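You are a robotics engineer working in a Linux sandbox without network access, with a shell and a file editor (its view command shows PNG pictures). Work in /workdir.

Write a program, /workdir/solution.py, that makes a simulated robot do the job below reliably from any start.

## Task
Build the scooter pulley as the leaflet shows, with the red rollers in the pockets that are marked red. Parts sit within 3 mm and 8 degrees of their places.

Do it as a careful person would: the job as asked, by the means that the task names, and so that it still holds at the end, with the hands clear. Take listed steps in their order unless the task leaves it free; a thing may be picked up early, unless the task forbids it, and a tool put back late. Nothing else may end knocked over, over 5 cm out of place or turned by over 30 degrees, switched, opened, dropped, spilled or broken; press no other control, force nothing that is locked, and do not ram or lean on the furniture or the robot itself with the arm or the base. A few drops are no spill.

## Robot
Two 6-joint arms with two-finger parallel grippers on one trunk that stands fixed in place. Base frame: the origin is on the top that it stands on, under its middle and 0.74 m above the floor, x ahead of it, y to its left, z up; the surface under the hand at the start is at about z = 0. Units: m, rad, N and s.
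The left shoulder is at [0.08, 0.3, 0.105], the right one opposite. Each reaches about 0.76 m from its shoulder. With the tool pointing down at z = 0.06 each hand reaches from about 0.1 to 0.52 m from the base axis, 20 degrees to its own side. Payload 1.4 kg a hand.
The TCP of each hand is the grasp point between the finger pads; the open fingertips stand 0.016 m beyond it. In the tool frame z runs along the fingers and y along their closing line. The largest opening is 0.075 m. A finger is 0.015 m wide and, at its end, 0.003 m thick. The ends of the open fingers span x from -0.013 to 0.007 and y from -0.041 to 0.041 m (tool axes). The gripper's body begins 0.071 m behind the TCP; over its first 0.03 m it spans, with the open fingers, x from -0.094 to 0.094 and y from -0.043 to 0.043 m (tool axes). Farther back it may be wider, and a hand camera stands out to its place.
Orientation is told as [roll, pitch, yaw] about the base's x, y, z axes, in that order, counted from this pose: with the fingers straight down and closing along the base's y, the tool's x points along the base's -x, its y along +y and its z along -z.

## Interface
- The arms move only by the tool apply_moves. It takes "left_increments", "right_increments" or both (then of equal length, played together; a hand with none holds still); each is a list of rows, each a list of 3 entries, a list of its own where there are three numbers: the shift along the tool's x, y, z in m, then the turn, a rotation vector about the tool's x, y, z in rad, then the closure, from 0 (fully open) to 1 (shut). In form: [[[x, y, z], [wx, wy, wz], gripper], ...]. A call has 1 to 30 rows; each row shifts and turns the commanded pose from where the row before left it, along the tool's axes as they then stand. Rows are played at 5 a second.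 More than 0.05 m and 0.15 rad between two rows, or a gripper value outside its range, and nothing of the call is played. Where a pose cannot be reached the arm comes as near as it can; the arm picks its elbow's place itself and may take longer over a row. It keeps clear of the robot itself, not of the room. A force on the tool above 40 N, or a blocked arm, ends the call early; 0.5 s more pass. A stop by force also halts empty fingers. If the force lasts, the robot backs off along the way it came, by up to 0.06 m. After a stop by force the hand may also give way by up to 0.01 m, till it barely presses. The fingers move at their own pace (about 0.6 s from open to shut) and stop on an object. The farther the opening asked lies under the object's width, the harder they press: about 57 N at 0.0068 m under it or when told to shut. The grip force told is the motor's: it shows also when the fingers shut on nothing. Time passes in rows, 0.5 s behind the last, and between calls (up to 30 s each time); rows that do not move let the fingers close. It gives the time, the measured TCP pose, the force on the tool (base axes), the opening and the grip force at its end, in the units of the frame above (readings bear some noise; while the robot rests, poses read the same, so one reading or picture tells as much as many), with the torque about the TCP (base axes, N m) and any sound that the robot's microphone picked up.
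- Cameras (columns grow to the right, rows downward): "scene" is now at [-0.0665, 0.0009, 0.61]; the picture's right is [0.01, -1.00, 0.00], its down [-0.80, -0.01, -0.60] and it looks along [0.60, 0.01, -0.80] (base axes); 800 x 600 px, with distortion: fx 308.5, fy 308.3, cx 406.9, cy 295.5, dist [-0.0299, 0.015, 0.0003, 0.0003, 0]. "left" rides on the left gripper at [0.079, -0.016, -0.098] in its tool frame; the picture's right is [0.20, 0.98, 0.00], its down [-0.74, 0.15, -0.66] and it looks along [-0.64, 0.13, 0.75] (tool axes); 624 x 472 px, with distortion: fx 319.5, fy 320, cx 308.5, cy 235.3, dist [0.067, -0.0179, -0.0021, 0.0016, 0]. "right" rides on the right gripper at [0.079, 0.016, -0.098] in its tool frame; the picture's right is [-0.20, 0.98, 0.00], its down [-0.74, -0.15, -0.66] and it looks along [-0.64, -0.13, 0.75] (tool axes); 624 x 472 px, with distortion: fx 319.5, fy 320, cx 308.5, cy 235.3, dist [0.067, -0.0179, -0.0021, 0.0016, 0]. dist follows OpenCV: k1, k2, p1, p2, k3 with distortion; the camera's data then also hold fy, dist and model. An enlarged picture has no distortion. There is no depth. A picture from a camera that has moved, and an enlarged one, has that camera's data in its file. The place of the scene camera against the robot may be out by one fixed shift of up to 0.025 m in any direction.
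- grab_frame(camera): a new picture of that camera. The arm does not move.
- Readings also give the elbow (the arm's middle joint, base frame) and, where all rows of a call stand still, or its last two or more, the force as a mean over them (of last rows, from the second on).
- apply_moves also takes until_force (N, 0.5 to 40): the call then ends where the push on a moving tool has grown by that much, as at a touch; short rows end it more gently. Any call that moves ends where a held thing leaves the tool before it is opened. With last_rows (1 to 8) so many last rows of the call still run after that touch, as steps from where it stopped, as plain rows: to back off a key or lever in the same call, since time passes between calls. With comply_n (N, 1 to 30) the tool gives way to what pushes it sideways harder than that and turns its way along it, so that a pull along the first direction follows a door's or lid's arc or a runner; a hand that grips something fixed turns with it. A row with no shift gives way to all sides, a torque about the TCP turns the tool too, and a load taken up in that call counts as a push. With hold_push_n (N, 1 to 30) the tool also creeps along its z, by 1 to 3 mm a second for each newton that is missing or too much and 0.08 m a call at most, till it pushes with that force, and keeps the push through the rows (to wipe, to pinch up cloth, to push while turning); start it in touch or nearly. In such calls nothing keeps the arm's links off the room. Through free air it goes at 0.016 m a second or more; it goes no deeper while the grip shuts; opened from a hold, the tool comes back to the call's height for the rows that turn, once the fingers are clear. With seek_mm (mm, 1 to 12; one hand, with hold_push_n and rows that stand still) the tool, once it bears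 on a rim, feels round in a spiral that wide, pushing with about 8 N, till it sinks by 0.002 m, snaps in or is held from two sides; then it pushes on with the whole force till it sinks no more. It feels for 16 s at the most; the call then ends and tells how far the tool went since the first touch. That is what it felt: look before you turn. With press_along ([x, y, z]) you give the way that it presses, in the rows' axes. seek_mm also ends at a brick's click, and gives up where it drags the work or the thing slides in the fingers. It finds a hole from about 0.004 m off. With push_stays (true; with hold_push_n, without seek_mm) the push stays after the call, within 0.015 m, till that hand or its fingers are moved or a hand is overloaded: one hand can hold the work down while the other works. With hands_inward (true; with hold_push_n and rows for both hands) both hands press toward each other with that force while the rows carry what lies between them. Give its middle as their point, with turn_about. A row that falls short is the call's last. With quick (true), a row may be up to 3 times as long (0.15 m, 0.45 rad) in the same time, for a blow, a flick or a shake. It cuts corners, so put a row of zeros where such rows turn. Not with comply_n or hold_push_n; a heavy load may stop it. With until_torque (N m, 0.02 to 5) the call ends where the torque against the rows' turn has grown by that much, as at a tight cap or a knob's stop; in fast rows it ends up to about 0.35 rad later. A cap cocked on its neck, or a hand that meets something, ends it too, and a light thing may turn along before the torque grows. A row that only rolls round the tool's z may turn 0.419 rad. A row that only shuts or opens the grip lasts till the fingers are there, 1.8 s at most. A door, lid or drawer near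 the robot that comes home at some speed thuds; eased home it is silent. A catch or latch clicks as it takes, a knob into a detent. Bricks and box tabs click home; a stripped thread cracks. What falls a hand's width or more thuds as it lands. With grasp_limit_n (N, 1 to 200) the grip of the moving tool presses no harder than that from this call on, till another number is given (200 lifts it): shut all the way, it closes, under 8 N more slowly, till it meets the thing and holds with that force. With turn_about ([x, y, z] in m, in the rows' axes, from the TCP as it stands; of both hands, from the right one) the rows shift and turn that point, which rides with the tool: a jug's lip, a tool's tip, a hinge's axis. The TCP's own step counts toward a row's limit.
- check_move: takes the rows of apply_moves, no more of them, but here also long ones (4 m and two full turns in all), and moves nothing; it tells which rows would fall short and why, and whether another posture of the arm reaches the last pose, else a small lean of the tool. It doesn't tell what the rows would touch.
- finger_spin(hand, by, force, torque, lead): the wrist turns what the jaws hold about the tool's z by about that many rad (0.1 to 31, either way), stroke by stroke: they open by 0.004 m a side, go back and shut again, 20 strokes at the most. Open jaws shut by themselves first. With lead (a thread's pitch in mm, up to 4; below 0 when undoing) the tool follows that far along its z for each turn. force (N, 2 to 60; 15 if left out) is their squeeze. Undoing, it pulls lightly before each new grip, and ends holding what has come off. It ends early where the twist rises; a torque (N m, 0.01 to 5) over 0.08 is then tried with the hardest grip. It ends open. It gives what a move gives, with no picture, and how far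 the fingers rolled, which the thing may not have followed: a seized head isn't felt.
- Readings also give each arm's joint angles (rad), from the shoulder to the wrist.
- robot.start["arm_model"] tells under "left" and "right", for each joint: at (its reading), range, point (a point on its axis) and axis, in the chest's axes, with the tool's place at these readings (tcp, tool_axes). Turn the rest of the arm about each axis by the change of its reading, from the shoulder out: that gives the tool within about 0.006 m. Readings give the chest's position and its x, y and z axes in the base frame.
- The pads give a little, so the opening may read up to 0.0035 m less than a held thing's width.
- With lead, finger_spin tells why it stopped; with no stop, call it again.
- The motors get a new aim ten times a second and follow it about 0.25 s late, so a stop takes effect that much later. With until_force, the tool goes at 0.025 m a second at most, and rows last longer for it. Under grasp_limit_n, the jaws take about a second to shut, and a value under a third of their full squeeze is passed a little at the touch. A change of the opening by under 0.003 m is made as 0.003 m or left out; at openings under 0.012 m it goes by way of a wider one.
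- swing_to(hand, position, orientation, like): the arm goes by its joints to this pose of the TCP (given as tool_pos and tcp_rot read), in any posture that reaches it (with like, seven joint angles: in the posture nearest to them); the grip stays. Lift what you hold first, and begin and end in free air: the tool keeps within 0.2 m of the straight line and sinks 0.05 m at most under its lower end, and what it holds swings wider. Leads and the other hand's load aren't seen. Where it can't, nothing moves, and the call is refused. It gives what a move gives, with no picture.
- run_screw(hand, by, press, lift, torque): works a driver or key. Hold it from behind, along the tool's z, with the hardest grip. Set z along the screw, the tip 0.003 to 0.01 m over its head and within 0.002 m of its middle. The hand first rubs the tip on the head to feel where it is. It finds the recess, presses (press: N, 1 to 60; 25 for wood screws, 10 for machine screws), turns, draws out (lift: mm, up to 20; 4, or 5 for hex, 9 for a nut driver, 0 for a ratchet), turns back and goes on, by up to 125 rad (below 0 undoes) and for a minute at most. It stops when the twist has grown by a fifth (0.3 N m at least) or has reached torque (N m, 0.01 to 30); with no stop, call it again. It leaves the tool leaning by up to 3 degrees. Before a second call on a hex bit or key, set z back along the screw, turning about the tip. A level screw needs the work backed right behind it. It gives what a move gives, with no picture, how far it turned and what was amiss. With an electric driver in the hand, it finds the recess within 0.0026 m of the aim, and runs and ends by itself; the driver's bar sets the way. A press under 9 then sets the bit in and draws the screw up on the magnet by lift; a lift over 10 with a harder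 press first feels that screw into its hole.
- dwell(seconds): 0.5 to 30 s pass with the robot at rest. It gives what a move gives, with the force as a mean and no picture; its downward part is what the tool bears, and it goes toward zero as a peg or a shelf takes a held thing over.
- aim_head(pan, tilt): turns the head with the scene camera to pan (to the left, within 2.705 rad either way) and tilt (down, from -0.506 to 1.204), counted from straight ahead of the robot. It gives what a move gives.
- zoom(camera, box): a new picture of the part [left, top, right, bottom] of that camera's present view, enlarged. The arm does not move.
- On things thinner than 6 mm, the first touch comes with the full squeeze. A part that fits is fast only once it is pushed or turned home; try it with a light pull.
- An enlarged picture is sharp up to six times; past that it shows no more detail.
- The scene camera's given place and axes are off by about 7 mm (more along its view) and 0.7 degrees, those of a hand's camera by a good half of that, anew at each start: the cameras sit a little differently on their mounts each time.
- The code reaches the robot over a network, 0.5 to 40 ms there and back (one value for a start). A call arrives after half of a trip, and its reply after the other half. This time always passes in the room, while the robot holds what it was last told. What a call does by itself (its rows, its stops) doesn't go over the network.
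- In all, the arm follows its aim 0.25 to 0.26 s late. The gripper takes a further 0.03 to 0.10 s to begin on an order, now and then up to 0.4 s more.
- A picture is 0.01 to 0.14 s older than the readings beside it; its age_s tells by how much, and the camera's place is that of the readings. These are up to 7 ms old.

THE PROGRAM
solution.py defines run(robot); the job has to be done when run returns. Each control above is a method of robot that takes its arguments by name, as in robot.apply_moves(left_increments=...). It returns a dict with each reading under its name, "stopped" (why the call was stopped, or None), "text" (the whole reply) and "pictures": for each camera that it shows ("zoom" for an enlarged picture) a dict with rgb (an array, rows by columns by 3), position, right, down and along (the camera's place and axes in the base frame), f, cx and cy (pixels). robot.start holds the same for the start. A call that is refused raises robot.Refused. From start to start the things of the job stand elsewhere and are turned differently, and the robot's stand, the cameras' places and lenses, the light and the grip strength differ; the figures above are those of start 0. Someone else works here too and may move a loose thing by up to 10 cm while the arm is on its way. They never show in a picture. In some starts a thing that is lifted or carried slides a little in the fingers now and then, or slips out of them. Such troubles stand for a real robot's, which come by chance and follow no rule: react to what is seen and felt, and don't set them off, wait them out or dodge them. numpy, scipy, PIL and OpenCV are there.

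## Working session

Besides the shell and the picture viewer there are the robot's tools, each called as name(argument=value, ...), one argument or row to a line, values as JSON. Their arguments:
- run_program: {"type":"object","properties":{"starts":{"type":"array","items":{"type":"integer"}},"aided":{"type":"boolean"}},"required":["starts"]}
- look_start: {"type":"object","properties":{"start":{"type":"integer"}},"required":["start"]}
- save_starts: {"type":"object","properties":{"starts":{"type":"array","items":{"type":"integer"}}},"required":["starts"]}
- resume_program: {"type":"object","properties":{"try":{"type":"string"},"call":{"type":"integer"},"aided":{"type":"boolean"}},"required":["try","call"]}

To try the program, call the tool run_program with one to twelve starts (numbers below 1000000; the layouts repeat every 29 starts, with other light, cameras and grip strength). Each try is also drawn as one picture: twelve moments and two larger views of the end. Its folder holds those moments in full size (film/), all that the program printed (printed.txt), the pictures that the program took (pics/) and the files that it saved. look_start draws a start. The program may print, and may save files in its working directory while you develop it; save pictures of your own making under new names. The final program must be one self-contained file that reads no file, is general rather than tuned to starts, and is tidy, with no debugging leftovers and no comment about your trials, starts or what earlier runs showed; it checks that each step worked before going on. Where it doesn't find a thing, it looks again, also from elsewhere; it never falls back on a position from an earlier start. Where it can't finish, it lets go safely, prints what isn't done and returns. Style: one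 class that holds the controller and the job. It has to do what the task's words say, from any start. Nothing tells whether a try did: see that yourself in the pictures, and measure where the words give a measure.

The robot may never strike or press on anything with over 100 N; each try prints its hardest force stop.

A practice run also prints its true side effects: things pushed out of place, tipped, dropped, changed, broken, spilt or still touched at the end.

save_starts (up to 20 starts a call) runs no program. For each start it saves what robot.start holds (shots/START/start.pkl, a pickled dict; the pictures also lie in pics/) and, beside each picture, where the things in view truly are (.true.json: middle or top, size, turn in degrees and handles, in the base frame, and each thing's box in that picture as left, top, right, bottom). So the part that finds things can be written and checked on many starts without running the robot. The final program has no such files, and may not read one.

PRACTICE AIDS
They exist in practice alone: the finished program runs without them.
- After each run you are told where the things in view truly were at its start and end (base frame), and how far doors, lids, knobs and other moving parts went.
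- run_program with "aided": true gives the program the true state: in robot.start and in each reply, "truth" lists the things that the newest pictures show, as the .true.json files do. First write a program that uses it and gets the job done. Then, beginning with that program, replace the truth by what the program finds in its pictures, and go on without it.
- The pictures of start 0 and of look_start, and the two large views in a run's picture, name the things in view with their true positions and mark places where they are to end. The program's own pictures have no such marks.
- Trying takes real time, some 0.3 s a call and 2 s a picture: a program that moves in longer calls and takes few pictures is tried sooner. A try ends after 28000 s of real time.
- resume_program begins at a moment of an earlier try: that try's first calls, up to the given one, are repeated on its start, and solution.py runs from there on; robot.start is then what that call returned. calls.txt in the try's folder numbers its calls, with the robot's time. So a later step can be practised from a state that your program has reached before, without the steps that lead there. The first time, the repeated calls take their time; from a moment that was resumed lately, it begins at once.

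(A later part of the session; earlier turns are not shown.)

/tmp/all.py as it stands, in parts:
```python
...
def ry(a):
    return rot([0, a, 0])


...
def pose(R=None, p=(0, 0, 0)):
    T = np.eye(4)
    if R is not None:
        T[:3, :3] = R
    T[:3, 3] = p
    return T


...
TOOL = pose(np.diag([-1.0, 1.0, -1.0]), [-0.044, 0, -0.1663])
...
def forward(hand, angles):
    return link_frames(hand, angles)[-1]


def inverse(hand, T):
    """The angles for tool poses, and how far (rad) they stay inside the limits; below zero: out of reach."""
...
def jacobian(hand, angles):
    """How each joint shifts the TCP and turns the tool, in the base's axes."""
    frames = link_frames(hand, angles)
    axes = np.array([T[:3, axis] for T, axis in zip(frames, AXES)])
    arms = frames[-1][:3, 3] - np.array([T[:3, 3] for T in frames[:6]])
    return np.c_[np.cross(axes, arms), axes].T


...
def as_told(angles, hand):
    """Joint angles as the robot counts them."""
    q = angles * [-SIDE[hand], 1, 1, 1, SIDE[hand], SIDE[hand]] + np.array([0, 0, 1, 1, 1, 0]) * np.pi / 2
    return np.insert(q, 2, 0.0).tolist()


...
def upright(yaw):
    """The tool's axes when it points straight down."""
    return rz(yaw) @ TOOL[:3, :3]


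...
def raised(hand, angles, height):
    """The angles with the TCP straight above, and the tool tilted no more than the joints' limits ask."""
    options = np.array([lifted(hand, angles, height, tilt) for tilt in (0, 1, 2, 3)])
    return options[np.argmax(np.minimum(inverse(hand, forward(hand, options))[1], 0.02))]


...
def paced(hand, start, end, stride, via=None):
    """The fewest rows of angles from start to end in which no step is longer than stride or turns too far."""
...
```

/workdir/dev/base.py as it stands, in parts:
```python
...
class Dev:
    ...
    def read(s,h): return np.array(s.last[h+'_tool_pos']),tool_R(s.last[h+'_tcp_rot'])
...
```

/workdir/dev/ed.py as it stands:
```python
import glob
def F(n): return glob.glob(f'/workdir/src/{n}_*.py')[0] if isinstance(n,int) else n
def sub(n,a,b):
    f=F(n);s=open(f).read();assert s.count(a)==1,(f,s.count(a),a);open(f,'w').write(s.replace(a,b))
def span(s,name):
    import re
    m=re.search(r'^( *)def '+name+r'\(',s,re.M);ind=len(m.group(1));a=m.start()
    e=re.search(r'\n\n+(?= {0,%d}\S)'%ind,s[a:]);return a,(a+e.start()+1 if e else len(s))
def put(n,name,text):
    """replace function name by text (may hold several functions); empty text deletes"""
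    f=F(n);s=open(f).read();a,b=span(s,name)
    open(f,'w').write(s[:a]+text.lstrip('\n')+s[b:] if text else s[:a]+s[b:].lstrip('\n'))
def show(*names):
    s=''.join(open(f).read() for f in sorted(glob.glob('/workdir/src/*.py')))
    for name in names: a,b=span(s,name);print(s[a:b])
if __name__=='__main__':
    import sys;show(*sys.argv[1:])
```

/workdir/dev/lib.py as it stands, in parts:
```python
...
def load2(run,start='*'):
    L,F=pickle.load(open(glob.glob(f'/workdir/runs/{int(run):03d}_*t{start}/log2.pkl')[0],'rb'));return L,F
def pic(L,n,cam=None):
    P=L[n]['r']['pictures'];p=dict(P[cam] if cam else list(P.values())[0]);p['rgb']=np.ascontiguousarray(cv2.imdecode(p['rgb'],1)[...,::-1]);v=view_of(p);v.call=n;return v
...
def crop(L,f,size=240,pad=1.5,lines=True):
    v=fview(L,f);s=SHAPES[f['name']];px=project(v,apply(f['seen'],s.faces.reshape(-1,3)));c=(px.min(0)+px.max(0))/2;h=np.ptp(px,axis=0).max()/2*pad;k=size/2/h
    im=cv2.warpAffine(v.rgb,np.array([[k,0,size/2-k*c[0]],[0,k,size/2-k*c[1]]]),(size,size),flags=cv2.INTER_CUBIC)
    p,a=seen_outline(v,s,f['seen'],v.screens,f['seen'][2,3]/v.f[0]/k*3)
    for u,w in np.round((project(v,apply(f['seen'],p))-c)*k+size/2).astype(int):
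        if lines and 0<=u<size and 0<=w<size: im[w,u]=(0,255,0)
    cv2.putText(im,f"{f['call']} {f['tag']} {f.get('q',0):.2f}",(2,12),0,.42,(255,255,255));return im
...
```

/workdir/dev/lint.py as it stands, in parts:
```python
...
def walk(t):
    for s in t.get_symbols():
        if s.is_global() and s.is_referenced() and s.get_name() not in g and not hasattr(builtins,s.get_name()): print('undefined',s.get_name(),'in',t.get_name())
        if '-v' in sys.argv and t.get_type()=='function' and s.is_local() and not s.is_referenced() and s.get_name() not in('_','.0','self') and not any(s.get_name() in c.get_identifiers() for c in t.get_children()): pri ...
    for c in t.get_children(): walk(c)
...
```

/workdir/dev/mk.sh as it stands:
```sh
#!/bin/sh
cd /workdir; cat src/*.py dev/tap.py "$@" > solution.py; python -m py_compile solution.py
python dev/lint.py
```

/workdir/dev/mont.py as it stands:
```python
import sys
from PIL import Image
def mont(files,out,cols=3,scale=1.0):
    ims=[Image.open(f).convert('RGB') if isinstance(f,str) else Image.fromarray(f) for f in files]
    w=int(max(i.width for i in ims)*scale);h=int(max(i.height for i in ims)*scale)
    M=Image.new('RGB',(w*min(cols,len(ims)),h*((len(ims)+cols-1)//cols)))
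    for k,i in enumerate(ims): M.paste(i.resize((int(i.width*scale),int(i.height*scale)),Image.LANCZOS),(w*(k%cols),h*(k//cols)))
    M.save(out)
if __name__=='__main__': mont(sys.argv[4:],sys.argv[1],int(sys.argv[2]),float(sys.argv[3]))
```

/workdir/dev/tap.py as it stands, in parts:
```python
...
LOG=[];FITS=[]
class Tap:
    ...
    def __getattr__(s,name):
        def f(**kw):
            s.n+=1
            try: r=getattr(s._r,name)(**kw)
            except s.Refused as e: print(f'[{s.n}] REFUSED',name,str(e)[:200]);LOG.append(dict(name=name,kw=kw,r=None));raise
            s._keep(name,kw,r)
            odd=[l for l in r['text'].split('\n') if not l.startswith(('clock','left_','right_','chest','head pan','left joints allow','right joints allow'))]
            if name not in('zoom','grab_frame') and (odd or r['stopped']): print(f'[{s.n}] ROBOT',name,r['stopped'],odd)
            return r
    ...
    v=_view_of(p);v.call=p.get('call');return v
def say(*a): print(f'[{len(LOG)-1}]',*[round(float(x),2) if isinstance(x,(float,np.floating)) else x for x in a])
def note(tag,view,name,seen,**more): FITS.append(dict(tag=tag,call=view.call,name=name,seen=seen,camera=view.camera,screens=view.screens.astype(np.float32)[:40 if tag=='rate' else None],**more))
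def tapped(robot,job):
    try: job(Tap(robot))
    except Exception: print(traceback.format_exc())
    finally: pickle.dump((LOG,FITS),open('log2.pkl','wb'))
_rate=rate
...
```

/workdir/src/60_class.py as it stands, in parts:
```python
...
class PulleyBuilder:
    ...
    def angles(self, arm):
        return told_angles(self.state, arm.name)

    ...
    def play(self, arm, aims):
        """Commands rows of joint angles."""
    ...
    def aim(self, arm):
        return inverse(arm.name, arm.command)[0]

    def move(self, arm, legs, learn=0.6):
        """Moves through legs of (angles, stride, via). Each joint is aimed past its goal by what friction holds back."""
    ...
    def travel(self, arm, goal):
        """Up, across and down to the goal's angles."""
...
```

run_program(
  starts=[0,2,3],
  aided=true,
)

```text
start 0: the program ran to its end; ended at 269 s after 83 calls; force stops 0; side effects: none; picture: runs/015_start0/film.png
truly, at the start (base frame, m): red roller middle [0.206, 0.031, 0.024], turned -40.0 degrees; yellow roller middle [0.365, 0.224, 0.024], turned -40.0 degrees; red roller middle [0.171, -0.011, 0.024], turned -40.0 degrees; yellow roller middle [0.4, 0.267, 0.024], turned -40.0 degrees; red roller middle [0.136, -0.053, 0.024], turned -40.0 degrees; yellow roller middle [0.435, 0.309, 0.024], turned -40.0 degrees; pulley boss middle [0.476, 0.033, 0.029], turned 7.0 degrees; ramp plate middle [0.528, 0.232, 0.03], turned -130.0 degrees; guide shoe middle [0.201, -0.049, 0.023], turned 131.0 degrees; guide shoe middle [0.375, -0.1, 0.023], turned 52.0 degrees; guide shoe middle [0.222, -0.165, 0.023], turned 139.0 degrees; pulley sheave middle [0.336, 0.086, 0.037], turned -130.0 degrees; pulley board middle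 [0.351, 0.073, 0.015], turned -130.0 degrees; leaflet middle [0.548, -0.089, 0.133], turned -130.0 degrees
truly, at the end (base frame, m): red roller middle [0.206, 0.031, 0.024], turned -40.0 degrees; yellow roller middle [0.365, 0.224, 0.024], turned -40.0 degrees; red roller middle [0.171, -0.011, 0.024], turned -40.0 degrees; yellow roller middle [0.4, 0.267, 0.024], turned -40.0 degrees; red roller middle [0.136, -0.053, 0.024], turned -40.0 degrees; yellow roller middle [0.435, 0.309, 0.024], turned -40.0 degrees; pulley boss middle [0.336, 0.087, 0.029], turned 12.0 degrees; ramp plate middle [0.528, 0.232, 0.03], turned -130.0 degrees; guide shoe middle [0.201, -0.049, 0.023], turned 131.0 degrees; guide shoe middle [0.375, -0.1, 0.023], turned 52.0 degrees; guide shoe middle [0.222, -0.165, 0.023], turned 139.0 degrees
[9] survey ram0.71 red0.65 red0.61 red0.56 yel0.84 yel0.83 yel0.82 gui0.52 gui0.48 gui0.45 bos0.70
[39] == picked boss left cost 0.4 gap 22.9 at [-5.0,0.0,19.6] t 76.1
[43]   miss [-0.8,-0.4,56.5,0.1,-0.2,0.2] q 0.73 0.77 held [-0.8,-0.0,-1.4,-0.0,0.2,-0.0]  
[45]   miss [-0.1,-0.2,42.6,-0.1,-0.1,0.0] q 0.75 0.78 held [-0.8,0.0,-1.3,-0.1,0.4,-0.0]  
[46]   lower True [0.4,0.5,27.1,-0.0,-0.0,-0.0] [0.2, 0.5, 0.3]
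[50]   seat False [1.1,-0.5,17.1,-0.2,0.1,0.2] 0.7 [0.69 0.69 0.7  0.7 ] 
Setback: the boss is out of reach
[56] survey ram0.72 red0.66 red0.63 red0.56 yel0.87 yel0.83 yel0.82 gui0.52 gui0.49 gui0.45
[59] survey ram0.71 red0.66 red0.61 red0.56 yel0.86 yel0.83 yel0.82 gui0.52 gui0.49 gui0.45
Setback: no boss is to be seen
[62] survey ram0.71 red0.65 red0.63 red0.56 yel0.87 yel0.84 yel0.82 gui0.53 gui0.48 gui0.46
[65] survey ram0.71 red0.65 red0.61 red0.57 yel0.84 yel0.84 yel0.82 gui0.51 gui0.49 gui0.46
Setback: no boss is to be seen
[68] survey ram0.71 red0.65 red0.63 red0.56 yel0.88 yel0.84 yel0.83 gui0.53 gui0.49 gui0.45
[71] survey ram0.71 red0.65 red0.62 red0.55 yel0.88 yel0.85 yel0.83 gui0.52 gui0.49 gui0.45
Setback: no boss is to be seen
[74] survey ram0.71 red0.66 red0.63 red0.55 yel0.85 yel0.84 yel0.83 gui0.52 gui0.49 gui0.44
[77] survey ram0.71 red0.67 red0.62 red0.56 yel0.85 yel0.83 yel0.82 gui0.52 gui0.49 gui0.45
Setback: no boss is to be seen
[80] survey ram0.71 red0.66 red0.62 red0.56 yel0.87 yel0.84 yel0.84 gui0.52 gui0.49 gui0.45
[83] survey ram0.71 red0.65 red0.63 red0.56 yel0.85 yel0.83 yel0.82 gui0.52 gui0.49 gui0.45
Setback: no boss is to be seen
Stopped: no boss is to be seen
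Not done: ramp plate, red roller, yellow roller, red roller, yellow roller, red roller, yellow roller, guide shoe, guide shoe, guide shoe, boss

start 2: the program ran to its end; ended at 644 s after 449 calls; force stops 0; side effects: none; picture: runs/015_start2/film.png
truly, at the start (base frame, m): red roller middle [0.281, 0.131, 0.024], turned -50.0 degrees; yellow roller middle [0.472, 0.293, 0.024], turned -50.0 degrees; red roller middle [0.239, 0.096, 0.024], turned -50.0 degrees; yellow roller middle [0.514, 0.329, 0.024], turned -50.0 degrees; red roller middle [0.197, 0.06, 0.024], turned -50.0 degrees; yellow roller middle [0.556, 0.364, 0.024], turned -50.0 degrees; pulley boss middle [0.386, 0.008, 0.029], turned -102.0 degrees; ramp plate middle [0.633, 0.272, 0.03], turned -140.0 degrees; guide shoe middle [0.432, 0.055, 0.023], turned -140.0 degrees; guide shoe middle [0.504, 0.069, 0.023], turned -173.0 degrees; guide shoe middle [0.274, -0.108, 0.023], turned -169.0 degrees; pulley sheave middle [0.419, 0.162, 0.037], turned -140.0 degrees; pulley board middle [0.432, 0.147, 0.015], turned -140.0 degrees; leaflet middle [0.596, -0.047, 0.133], turned -140.0 degrees
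truly, at the end (base frame, m): yellow roller middle [0.439, 0.178, 0.034], turned -142.0 degrees; yellow roller middle [0.395, 0.172, 0.034], turned 158.0 degrees; yellow roller middle [0.422, 0.136, 0.034], turned -83.0 degrees; ramp plate middle [0.418, 0.162, 0.051], turned -142.0 degrees; guide shoe middle [0.403, 0.125, 0.049], turned -113.0 degrees; guide shoe middle [0.504, 0.069, 0.023], turned -173.0 degrees; guide shoe middle [0.393, 0.194, 0.049], turned 127.0 degrees
0,27.6,0.3,-0.1,-0.1] q 0.75 0.69 held [-2.8,0.0,1.5,0.3,0.6,-2.5] SLID 
[372]   miss [-0.1,1.0,27.5,0.1,0.0,0.1] q 0.75 0.68 held [-2.9,0.0,1.5,0.3,0.7,-2.6] SLID 
Setback: the ramp plate does not go into its seat
[373]   miss [-0.2,1.0,27.5,0.1,0.0,0.1] q 0.75 0.68 held [-2.9,0.0,1.5,0.3,0.6,-2.6] SLID 
[377]   miss [0.3,1.1,27.6,0.0,-0.2,0.3] q 0.75 0.69 held [-2.8,0.0,1.4,0.3,0.7,-2.8] SLID 
[379]   miss [-1.3,0.7,27.6,-0.0,0.5,0.1] q 0.75 0.68 held [-2.9,0.0,1.5,0.3,0.6,-2.6] SLID 
[383]   miss [-1.4,0.6,27.5,0.2,0.1,0.1] q 0.76 0.68 held [-2.8,-0.0,1.4,0.3,0.6,-2.6] SLID 
[387]   miss [-1.2,0.5,27.6,-0.0,0.1,0.1] q 0.75 0.68 held [-2.8,-0.0,1.4,0.3,0.7,-2.6] SLID 
[391]   miss [0.2,1.1,27.6,0.1,-0.4,0.2] q 0.74 0.69 held [-2.8,-0.0,1.4,0.4,0.8,-2.8] SLID 
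[395]   miss [0.3,0.9,27.5,0.0,-0.1,0.0] q 0.75 0.69 held [-2.9,0.0,1.5,0.3,0.7,-2.6] SLID 
[397]   miss [0.4,0.7,27.5,0.1,-0.1,-0.0] q 0.76 0.69 held [-2.9,0.0,1.5,0.3,0.6,-2.5] SLID 
[401]   miss [-0.4,0.1,27.7,-0.1,0.2,0.4] q 0.76 0.67 held [-2.8,0.0,1.4,0.3,0.7,-2.8] SLID 
[402]   lower True [-0.8,1.2,27.7,-0.0,0.2,0.2] [-1.0, -0.5, 2.4]
[406]   seat True [-0.5,0.1,27.3,0.1,-0.1,0.2] 0.74 [0.7  0.69 0.7 ] 
[412] == picked guide shoe left cost 0.67 gap 15.1 at [-3.7,-0.0,15.7] t 607.7
[416]   miss [-1.7,0.8,69.0,0.1,0.1,-0.2] q 0.79 0.74 held [-0.8,0.0,-0.8,0.3,0.6,0.0]  plate [-0.6,-0.3,27.8,0.0,-0.2,0.4] notch [-0.6,-0.0]
[419]   miss [0.6,0.7,50.1,0.4,-0.1,-0.1] q 0.8 0.77 held [-0.7,-0.0,-0.9,0.5,0.4,-0.1]  plate [-0.6,-0.3,27.7,0.0,-0.4,0.3] notch [-0.6,-0.1]
[421]   miss [0.5,0.1,53.2,0.0,-0.1,-0.2] q 0.79 0.78 held [-0.8,-0.0,-0.7,0.4,0.7,0.0]  plate [-0.5,-0.3,27.7,0.1,-0.4,0.4] notch [-0.5,-0.0]
[424]   miss [0.6,-0.0,33.8,-0.7,-0.9,-0.0] q 0.8 0.42 held [-0.5,0.0,-1.1,-0.1,2.0,-0.3]  plate [-0.7,-0.3,27.7,0.1,-0.3,0.4] notch [-0.7,-0.0]
[424]   lower True [0.6,-0.0,33.8,-0.7,-0.9,-0.0] [0.6, -0.1, 0.2]
[428]   seat True [0.4,0.1,33.7,-1.1,0.9,0.8] 0.74 [0.73 0.76 0.75 0.7 ] plate [-0.7,-0.3,27.6,-0.1,-0.0,0.4] notch [-0.7,-0.0]
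Setback: the guide shoe is out of reach
[434] survey gui0.58
Setback: the guide shoe is out of reach
[437] survey gui0.58
Setback: the guide shoe is out of reach
[440] survey gui0.58
Setback: the guide shoe is out of reach
[443] survey gui0.60
Setback: the guide shoe is out of reach
[446] survey gui0.60
Setback: the guide shoe is out of reach
[449] survey gui0.58
Setback: the guide shoe is out of reach
Stopped: the guide shoe is out of reach
Not done: guide shoe

start 3: the program ran to its end; ended at 254 s after 172 calls; force stops 0; side effects: none; picture: runs/015_start3/film.png
truly, at the start (base frame, m): red roller middle [0.27, 0.136, 0.024], turned -47.0 degrees; yellow roller middle [0.453, 0.306, 0.024], turned -47.0 degrees; red roller middle [0.23, 0.099, 0.024], turned -47.0 degrees; yellow roller middle [0.494, 0.344, 0.024], turned -47.0 degrees; red roller middle [0.189, 0.061, 0.024], turned -47.0 degrees; yellow roller middle [0.534, 0.381, 0.024], turned -47.0 degrees; pulley boss middle [0.368, 0.04, 0.029], turned -26.0 degrees; ramp plate middle [0.616, 0.293, 0.03], turned -137.0 degrees; guide shoe middle [0.337, -0.05, 0.023], turned -169.0 degrees; guide shoe middle [0.451, 0.007, 0.023], turned 166.0 degrees; guide shoe middle [0.249, -0.088, 0.023], turned 155.0 degrees; pulley sheave middle [0.406, 0.173, 0.037], turned -137.0 degrees; pulley board middle [0.42, 0.159, 0.015], turned -137.0 degrees; leaflet middle [0.559, -0.064, 0.133], turned -138.0 degrees
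truly, at the end (base frame, m): red roller middle [0.387, 0.155, 0.034], turned 42.0 degrees; yellow roller middle [0.381, 0.181, 0.034], turned -19.0 degrees; red roller middle [0.401, 0.198, 0.034], turned 102.0 degrees; yellow roller middle [0.411, 0.147, 0.034], turned 102.0 degrees; red roller middle [0.431, 0.165, 0.034], turned -16.0 degrees; yellow roller middle [0.603, 0.462, 0.024], turned 113.0 degrees; pulley boss middle [0.406, 0.173, 0.029], turned -28.0 degrees; ramp plate middle [0.616, 0.293, 0.03], turned -137.0 degrees; guide shoe middle [0.337, -0.05, 0.023], turned -169.0 degrees; guide shoe middle [0.451, 0.007, 0.023], turned 166.0 degrees; guide shoe middle [0.249, -0.088, 0.023], turned 155.0 degrees
0]   seat True [-2.5,-0.8,17.2,-1.4,0.0,-0.7] 0.75 [0.86 0.69 0.82 0.72] 
[76] == picked red roller left cost 0.49 gap 13.0 at [-3.6,-0.0,14.1] t 124.6
[80]   miss [-0.5,0.3,48.1,0.1,-0.0,0.0] q 0.8 0.84 held [-0.1,0.3,-0.2,0.1,0.0,0.1]  
[84]   miss [0.0,0.3,32.9,0.2,-0.0,0.1] q 0.79 0.67 held [-0.1,0.3,-0.3,0.0,0.0,0.1]  
[85]   lower True [-0.1,0.1,26.5,-0.2,-0.1,0.1] [0.5, -0.2, 0.3]
[89]   seat True [-2.0,0.0,18.9,-0.4,-0.0,2.0] 0.78 [0.78 0.77 0.75 0.73] 
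[96] == picked red roller left cost 0.51 gap 13.2 at [-2.8,0.0,14.6] t 153.3
[100]   miss [0.5,0.2,47.0,0.3,-0.1,-0.1] q 0.79 0.87 held [0.6,0.3,0.0,0.2,0.0,0.1]  
[103]   miss [-1.2,0.8,33.1,-0.2,-0.0,0.1] q 0.79 0.84 held [0.5,0.4,0.1,0.0,-0.0,0.1]  
[107]   miss [-0.0,-0.7,33.7,-0.3,-0.1,0.1] q 0.77 0.83 held [0.8,0.3,-0.3,0.0,0.0,0.1]  
[108]   lower True [0.2,0.4,27.4,-0.0,0.0,0.1] [0.4, -0.3, 0.4]
[112]   seat True [-2.0,0.0,18.1,0.3,0.0,0.9] 0.75 [0.78 0.74 0.62 0.68] 
[118] == picked yellow roller left cost 0.64 gap 13.0 at [-4.0,-0.0,15.5] t 189.6
[122]   miss [0.8,-0.5,48.4,0.2,0.3,0.0] q 0.77 0.81 held [0.8,0.2,-0.6,0.1,0.0,0.1]  
[124]   miss [0.0,0.5,33.2,0.0,-0.1,-0.0] q 0.77 0.8 held [0.9,0.2,-0.7,-0.0,-0.0,-0.0]  
[125]   lower True [-0.6,-0.3,26.1,0.0,0.0,-0.0] [-0.7, 0.0, 1.1]
[129]   seat True [-2.5,-0.3,17.9,1.7,-0.0,-1.3] 0.74 [0.73 0.72 0.65 0.64] 
[136] == picked yellow roller left cost 0.72 gap 13.0 at [-4.1,0.0,13.7] t 212.1
[140]   miss [-0.7,-0.7,45.6,-0.5,0.3,0.0] q 0.77 0.73 held [-1.6,0.2,-0.5,0.0,-0.0,0.1]  
[142]   miss [0.8,0.6,33.5,0.1,-0.1,0.1] q 0.77 0.74 held [-1.8,0.3,-0.1,0.0,-0.0,0.1]  
[143]   lower True [0.2,-0.1,25.9,0.1,-0.2,0.1] [1.6, -0.6, 4.1]
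[147]   seat True [-1.1,-0.3,19.1,0.1,-0.0,0.5] 0.75 [0.74 0.73 0.73 0.7 ] 
Setback: the yellow roller is no longer where it was seen
[157] survey ram0.74 yel0.89 gui0.50 gui0.48 gui0.42
Setback: the yellow roller is out of reach
[160] survey ram0.74 yel0.88 gui0.51 gui0.48 gui0.42
Setback: the yellow roller is out of reach
[163] survey ram0.74 yel0.90 gui0.51 gui0.48 gui0.40
Setback: the yellow roller is out of reach
[166] survey ram0.74 yel0.89 gui0.50 gui0.48 gui0.41
Setback: the yellow roller is out of reach
[169] survey ram0.74 yel0.88 gui0.50 gui0.47 gui0.41
Setback: the yellow roller is out of reach
[172] survey ram0.74 yel0.89 gui0.50 gui0.49 gui0.40
Setback: the yellow roller is out of reach
Stopped: the yellow roller is out of reach
Not done: ramp plate, yellow roller, guide shoe, guide shoe, guide shoe
```

```bash
cd /workdir; awk '/picked ramp/{f=1} f' runs/015_start2/printed.txt | cut -c1-170 | head -52; grep -n "boss" -A4 runs/015_start[23]/printed.txt | grep -E "seat|picked|ROBOT" | cut -c1-150
```

```text
[244] == picked ramp plate left cost 0.84 gap 25.0 at [-10.1,-0.0,23.8] t 397.1
[248]   miss [-1.0,5.4,46.1,1.4,-0.5,0.4] q 0.75 0.78 held [0.3,-0.0,-1.3,0.4,-0.4,0.1]  
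[252]   miss [0.0,0.9,28.6,0.8,0.2,-0.4] q 0.75 0.81 held [0.4,-0.1,-1.7,0.3,-0.8,0.2]  
[254]   miss [0.4,-0.1,28.3,-0.4,-0.1,0.3] q 0.75 0.8 held [0.4,-0.0,-1.4,0.2,-0.2,0.1]  
[255]   lower True [-0.1,-1.3,28.7,-0.3,0.1,0.0] [0.8, -2.3, 0.9]
[259]   seat True [0.1,-0.4,27.9,-0.6,0.2,-0.4] 0.7 [0.78 0.78 0.78] 
[266] == picked guide shoe left cost 0.46 gap 15.1 at [-4.9,-0.0,17.1] t 430.2
[270]   miss [2.1,-0.9,68.2,-0.5,-0.0,-0.6] q 0.71 0.66 held [-1.1,0.1,-0.8,-0.1,-0.4,-0.1]  plate [0.3,-0.3,28.4,-0.3,-0.0,-0.1] notch [-0.4,-0.2]
[272]   miss [0.8,-0.2,51.2,0.0,-0.2,0.1] q 0.73 0.68 held [-1.2,0.1,-0.7,-0.1,-0.3,-0.0]  plate [0.3,-0.2,28.3,-0.3,0.1,0.0] notch [-0.3,-0.2]
[275]   miss [0.4,0.3,36.9,0.3,-0.3,0.2] q 0.76 0.67 held [-1.1,0.2,-0.8,-0.4,-0.4,-0.3]  plate [0.2,-0.3,28.3,-1.2,-0.8,0.2] notch [-0.4,0.1]
[277]   miss [2.6,0.5,32.0,-0.0,-1.3,0.1] q 0.75 0.59 held [-1.7,0.4,-0.3,0.2,-1.8,0.0]  plate [0.2,-0.4,28.2,-0.2,-0.1,0.3] notch [-0.5,0.2]
[277]   lower True [2.6,0.5,32.0,-0.0,-1.3,0.1] [0.4, -0.8, 2.3]
[281]   seat True [0.4,-0.2,35.2,1.9,0.4,1.5] 0.75 [0.68 0.65 0.68 0.65] plate [0.0,-0.5,27.7,0.1,0.1,-0.8] notch [-0.4,-0.3]
[289] == picked ramp plate left cost 1.16 gap 25.2 at [-4.7,0.0,21.0] t 462.2
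[290]   miss [0.6,0.6,27.5,0.1,-0.0,0.0] q 0.75 0.69 held [-2.8,0.0,1.5,0.3,0.6,-2.3] SLID 
[292]   miss [-0.8,0.5,27.9,0.1,0.3,0.2] q 0.75 0.69 held [-2.8,0.0,1.5,0.2,0.7,-2.4] SLID 
[296]   miss [-0.3,1.3,27.7,0.5,0.0,0.5] q 0.75 0.69 held [-2.8,0.0,1.4,0.3,0.7,-2.6] SLID 
[299]   miss [0.1,1.3,27.6,0.3,-0.2,0.1] q 0.74 0.69 held [-2.8,0.0,1.4,0.3,0.7,-2.6] SLID 
[303]   miss [-0.1,1.1,27.5,0.3,0.1,-0.3] q 0.75 0.69 held [-2.9,0.0,1.5,0.3,0.5,-2.4] SLID 
[307]   miss [-1.1,0.5,27.6,0.0,0.2,0.2] q 0.74 0.68 held [-2.8,-0.0,1.4,0.2,0.7,-2.4] SLID 
[310]   miss [-0.3,0.7,27.5,0.2,0.1,0.1] q 0.75 0.69 held [-2.9,0.0,1.5,0.3,0.6,-2.4] SLID 
[314]   miss [-1.1,0.3,27.6,-0.1,0.3,0.3] q 0.76 0.68 held [-2.8,0.0,1.4,0.3,0.7,-2.5] SLID 
[318]   miss [-0.3,1.6,27.8,0.4,0.2,0.4] q 0.74 0.7 held [-2.8,0.0,1.4,0.3,0.7,-2.5] SLID 
[322]   miss [-1.1,0.8,27.7,0.3,0.2,0.2] q 0.76 0.69 held [-2.8,0.0,1.5,0.2,0.6,-2.5] SLID 
[324]   miss [-0.1,1.1,27.6,0.2,-0.2,0.4] q 0.76 0.69 held [-2.8,0.0,1.5,0.3,0.7,-2.6] SLID 
[328]   miss [-0.1,1.0,27.5,0.2,0.0,-0.2] q 0.74 0.68 held [-2.8,0.0,1.5,0.3,0.6,-2.4] SLID 
[332]   miss [-0.2,1.0,27.6,0.1,-0.1,0.4] q 0.76 0.68 held [-2.8,0.0,1.4,0.3,0.8,-2.6] SLID 
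Setback: the ramp plate does not go into its seat
[333]   miss [-0.2,1.0,27.6,0.1,-0.1,0.4] q 0.76 0.68 held [-2.8,0.0,1.5,0.3,0.7,-2.6] SLID 
[335]   miss [-0.7,0.8,27.5,0.1,0.2,0.1] q 0.75 0.69 held [-2.8,-0.0,1.5,0.2,0.6,-2.4] SLID 
[339]   miss [0.3,1.3,27.6,0.1,-0.2,0.4] q 0.75 0.7 held [-2.8,-0.0,1.4,0.3,0.8,-2.7] SLID 
[343]   miss [-0.8,0.9,27.6,0.2,0.5,-0.1] q 0.76 0.69 held [-2.8,0.0,1.5,0.2,0.6,-2.5] SLID 
[347]   miss [-0.5,0.9,27.6,0.2,-0.1,0.6] q 0.76 0.69 held [-2.8,-0.0,1.4,0.3,0.7,-2.7] SLID 
[349]   miss [-0.3,0.9,27.6,0.2,-0.2,0.0] q 0.75 0.69 held [-2.9,0.0,1.5,0.2,0.6,-2.6] SLID 
[351]   miss [-0.4,0.9,27.5,0.2,0.1,0.0] q 0.76 0.67 held [-2.9,0.0,1.5,0.3,0.6,-2.5] SLID 
[355]   miss [-1.0,0.7,27.6,0.1,0.4,0.2] q 0.76 0.68 held [-2.9,0.0,1.5,0.2,0.6,-2.6] SLID 
[357]   miss [0.2,1.1,27.7,0.1,-0.2,0.6] q 0.75 0.7 held [-2.8,0.0,1.4,0.3,0.8,-2.8] SLID 
[361]   miss [-0.5,1.0,27.6,0.3,0.2,0.2] q 0.76 0.68 held [-2.9,0.0,1.5,0.3,0.5,-2.7] SLID 
[365]   miss [0.3,1.1,27.6,0.1,-0.1,-0.0] q 0.75 0.69 held [-2.8,-0.0,1.5,0.3,0.7,-2.6] SLID 
[368]   miss [0.2,1.0,27.6,0.3,-0.1,-0.1] q 0.75 0.69 held [-2.8,0.0,1.5,0.3,0.6,-2.5] SLID 
[372]   miss [-0.1,1.0,27.5,0.1,0.0,0.1] q 0.75 0.68 held [-2.9,0.0,1.5,0.3,0.7,-2.6] SLID 
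Setback: the ramp plate does not go into its seat
[373]   miss [-0.2,1.0,27.5,0.1,0.0,0.1] q 0.75 0.68 held [-2.9,0.0,1.5,0.3,0.6,-2.6] SLID 
[377]   miss [0.3,1.1,27.6,0.0,-0.2,0.3] q 0.75 0.69 held [-2.8,0.0,1.4,0.3,0.7,-2.8] SLID 
[379]   miss [-1.3,0.7,27.6,-0.0,0.5,0.1] q 0.75 0.68 held [-2.9,0.0,1.5,0.3,0.6,-2.6] SLID 
[383]   miss [-1.4,0.6,27.5,0.2,0.1,0.1] q 0.76 0.68 held [-2.8,-0.0,1.4,0.3,0.6,-2.6] SLID 
[387]   miss [-1.2,0.5,27.6,-0.0,0.1,0.1] q 0.75 0.68 held [-2.8,-0.0,1.4,0.3,0.7,-2.6] SLID 
[391]   miss [0.2,1.1,27.6,0.1,-0.4,0.2] q 0.74 0.69 held [-2.8,-0.0,1.4,0.4,0.8,-2.8] SLID 
[395]   miss [0.3,0.9,27.5,0.0,-0.1,0.0] q 0.75 0.69 held [-2.9,0.0,1.5,0.3,0.7,-2.6] SLID 
[397]   miss [0.4,0.7,27.5,0.1,-0.1,-0.0] q 0.76 0.69 held [-2.9,0.0,1.5,0.3,0.6,-2.5] SLID 
[401]   miss [-0.4,0.1,27.7,-0.1,0.2,0.4] q 0.76 0.67 held [-2.8,0.0,1.4,0.3,0.7,-2.8] SLID 
[402]   lower True [-0.8,1.2,27.7,-0.0,0.2,0.2] [-1.0, -0.5, 2.4]
runs/015_start2/printed.txt:2:[38] == picked boss left cost 0.4 gap 22.7 at [-4.6,-0.0,19.0] t 71.8
runs/015_start2/printed.txt-6-[50]   seat True [-1.0,-0.1,13.4,-0.2,0.0,0.1] 0.74 [0.82 0.81 0.82 0.81] 
runs/015_start3/printed.txt:2:[39] == picked boss left cost 0.39 gap 22.8 at [-5.9,0.0,17.0] t 72.1
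```

```bash
cd /workdir && python - <<'E'
exec(open('dev/lib.py').read())
L,F=load2(15,0)
fs=[f for f in F if f['tag']=='seat']
ims=[crop(L,f,400,1.3,l) for f in fs for l in (0,1)]+[cv2.resize(pic(L,50).rgb,(529,400))]
mont(ims,'/workdir/pics/m1.png',3)
E
```

```text
(no output)
```

View /workdir/pics/m1.png

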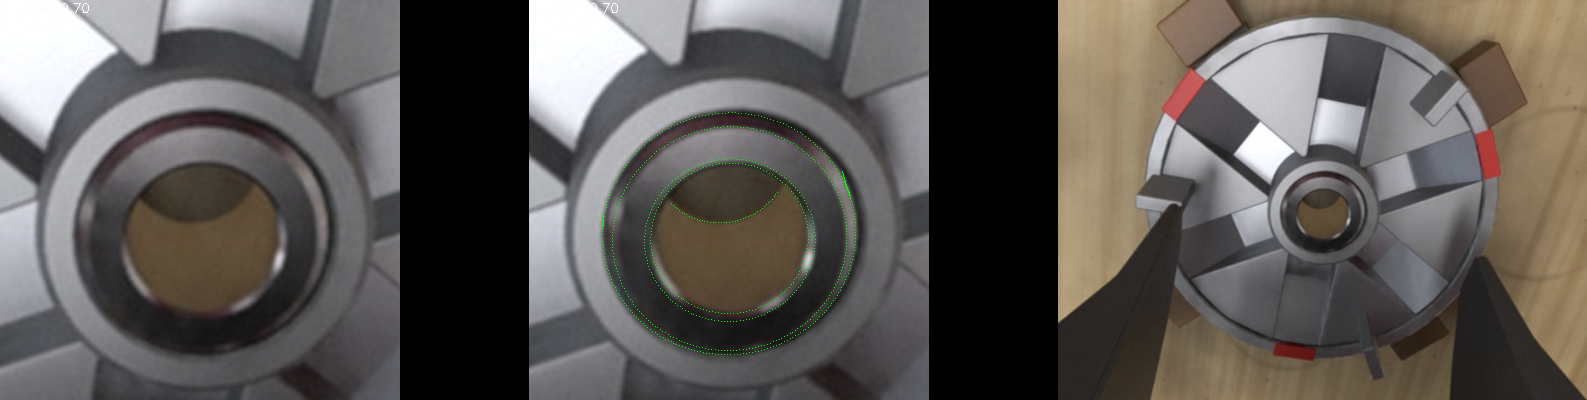

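```bash
cd /workdir && PYTHONPATH=dev python - <<'E'
from ed import *
sub('dev/tap.py',"def say(*a): print(f'[{len(LOG)-1}]',*[round(float(x),2) if isinstance(x,(float,np.floating)) else x for x in a])","""TRACE=[];_print=print
def say(*a): TRACE.append(f'[{len(LOG)-1}] '+' '.join(str(round(float(x),2) if isinstance(x,(float,np.floating)) else x) for x in a))
def print(*a): say(*a);_print(TRACE[-1][-900:] if 'Traceback' in TRACE[-1] else TRACE[-1][:110])""")
sub('dev/tap.py',"print(f'[{s.n}] ROBOT',name,r['stopped'],odd)","say('ROBOT',name,odd)")
sub('dev/tap.py',"    finally: pickle","    finally: open('trace.txt','w').write('\\n'.join(TRACE)+'\\n');pickle")
sub('dev/lint.py',"if s.is_global() and","if t.get_name()!='top' and s.is_global() and")
E
cat > dev/e10.py <<'E'
def job(robot):
    b=PulleyBuilder(robot);arm=b.arms[0];rng=np.random.default_rng(1);out={}
    def swing(a):
        T=forward('left',a);b.state=robot.swing_to(hand='left',position=T[:3,3].tolist(),orientation=Rotation.from_matrix(T[:3,:3]@TOOL[:3,:3].T).as_euler('xyz').tolist(),like=as_told(a,'left'));arm.command=T
    def kick(goal,hop,k=1):
        back=raised('left',goal,hop)-goal;least=k*np.array([.008,.016,.01,.01,.014,.01])
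        J=jacobian('left',goal);sg=np.sign(back);sg[0]=1;sg[4]=-np.sign(J[:2,0]@J[:2,4]);sg[5]=-1
        return np.where(np.abs(back)<least,sg*least,back)
    def go(goal,back,stride,learn,sw=0):
        h=-np.sign(back);up=goal+back+arm.bias-h*arm.lag;dn=goal+arm.bias+h*arm.lag
        if sw==2: swing(up);swing(dn)
        elif sw==1: swing(up);b.play(arm,paced('left',up,dn,stride))
        else: b.play(arm,np.r_[paced('left',b.aim(arm),up,.012),[up],paced('left',up,dn,stride)])
        arm.bias+=learn*(goal-b.angles(arm))
    S=dict(A=lambda g,n:b.move(arm,[(raised('left',g,.013),.01,None),(g,.006,None)]),
           B=lambda g,n:go(g,kick(g,.013),.006,.5),B2=lambda g,n:go(g,kick(g,.013,2),.006,.5),
           D=lambda g,n:go(g,kick(g,.013),.016,.5),E=lambda g,n:go(g,kick(g,.013),.003,.5),
           F=lambda g,n:go(g,kick(g,.013),.006,1/(n+1.3),2),G=lambda g,n:go(g,kick(g,.013),.008,1/(n+1.5),1))
    for k in range(9):
        while True:
            T=pose(upright(rng.uniform(-2,1))@ry(rng.uniform(-.4,.4)),[rng.uniform(.3,.4),rng.uniform(.12,.2),.095]);q,room=inverse('left',T)
            if room>.08: break
        for name,f in S.items():
            b.travel(arm,raised('left',q,.015)+rng.normal(size=6)*.01);g=q+rng.normal(size=6)*.004;row=[]
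            for n in range(6): f(g,n);row.append(np.r_[(forward('left',b.angles(arm))-forward('left',g))[:3,3],b.angles(arm)-g])
            out.setdefault(name,[]).append(row)
    FITS.append(out)
    for name,r in out.items():
        r=np.array(r)*1e3;lat=np.hypot(r[...,0],r[...,1]);_print(name,'lat rms',np.sqrt((lat**2).mean(0)),'z',np.sqrt((r[...,2]**2).mean(0))[[0,1,3,5]],'q',r[:,2:,3:].std((0,1)))
def run(robot): tapped(robot,job)
E
sh dev/mk.sh dev/e10.py
```

```text
(no output)
```

run_program(
  starts=[2],
  aided=true,
)

```text
start 2: the program ran to its end; ended at 1192 s after 642 calls; force stops 0; side effects: none; picture: runs/016_start2/film.png
truly, at the start (base frame, m): red roller middle [0.281, 0.131, 0.024], turned -50.0 degrees; yellow roller middle [0.472, 0.293, 0.024], turned -50.0 degrees; red roller middle [0.239, 0.096, 0.024], turned -50.0 degrees; yellow roller middle [0.514, 0.329, 0.024], turned -50.0 degrees; red roller middle [0.197, 0.06, 0.024], turned -50.0 degrees; yellow roller middle [0.556, 0.364, 0.024], turned -50.0 degrees; pulley boss middle [0.386, 0.008, 0.029], turned -102.0 degrees; ramp plate middle [0.633, 0.272, 0.03], turned -140.0 degrees; guide shoe middle [0.432, 0.055, 0.023], turned -140.0 degrees; guide shoe middle [0.504, 0.069, 0.023], turned -173.0 degrees; guide shoe middle [0.274, -0.108, 0.023], turned -169.0 degrees; pulley sheave middle [0.419, 0.162, 0.037], turned -140.0 degrees; pulley board middle [0.432, 0.147, 0.015], turned -140.0 degrees; leaflet middle [0.596, -0.047, 0.133], turned -140.0 degrees
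truly, at the end (base frame, m): red roller middle [0.281, 0.131, 0.024], turned -50.0 degrees; yellow roller middle [0.472, 0.293, 0.024], turned -50.0 degrees; red roller middle [0.239, 0.096, 0.024], turned -50.0 degrees; yellow roller middle [0.514, 0.329, 0.024], turned -50.0 degrees; red roller middle [0.197, 0.06, 0.024], turned -50.0 degrees; yellow roller middle [0.556, 0.364, 0.024], turned -50.0 degrees; pulley boss middle [0.386, 0.008, 0.029], turned -102.0 degrees; ramp plate middle [0.633, 0.272, 0.03], turned -140.0 degrees; guide shoe middle [0.432, 0.055, 0.023], turned -140.0 degrees; guide shoe middle [0.504, 0.069, 0.023], turned -173.0 degrees; guide shoe middle [0.274, -0.108, 0.023], turned -169.0 degrees; pulley sheave middle [0.419, 0.162, 0.037], turned -140.0 degrees; pulley board middle [0.432, 0.147, 0.015], turned -140.0 degrees; leaflet middle [0.596, -0.047, 0.133], turned -140.0 degrees
A lat rms [0.81 0.67 0.65 0.66 0.58 0.66] z [1.07 1.42 0.93 1.77] q [1.4  2.55 3.19 2.86 1.4  1.14]
B lat rms [0.6  0.46 0.67 0.68 0.62 0.54] z [0.9  1.09 0.64 0.55] q [1.38 2.62 3.98 3.48 1.54 2.53]
B2 lat rms [0.8  0.51 0.67 0.72 0.69 0.74] z [1.2  0.79 0.77 0.88] q [1.82 2.7  2.57 2.48 2.22 2.88]
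D lat rms [0.69 0.79 0.6  0.55 0.71 0.9 ] z [0.62 0.73 0.65 0.58] q [1.56 2.96 3.92 3.03 2.53 2.54]
E lat rms [0.78 0.7  0.55 0.81 0.68 0.41] z [1.27 1.72 0.79 0.73] q [1.46 3.53 3.35 2.69 2.06 2.64]
F lat rms [0.8  0.61 0.73 0.56 0.52 0.64] z [0.95 0.66 0.61 0.49] q [1.56 3.09 3.61 3.11 2.2  2.77]
G lat rms [0.64 0.63 0.55 0.62 0.58 0.36] z [1.06 0.73 0.97 0.55] q [1.86 2.62 3.03 3.06 2.7  3.09]
```

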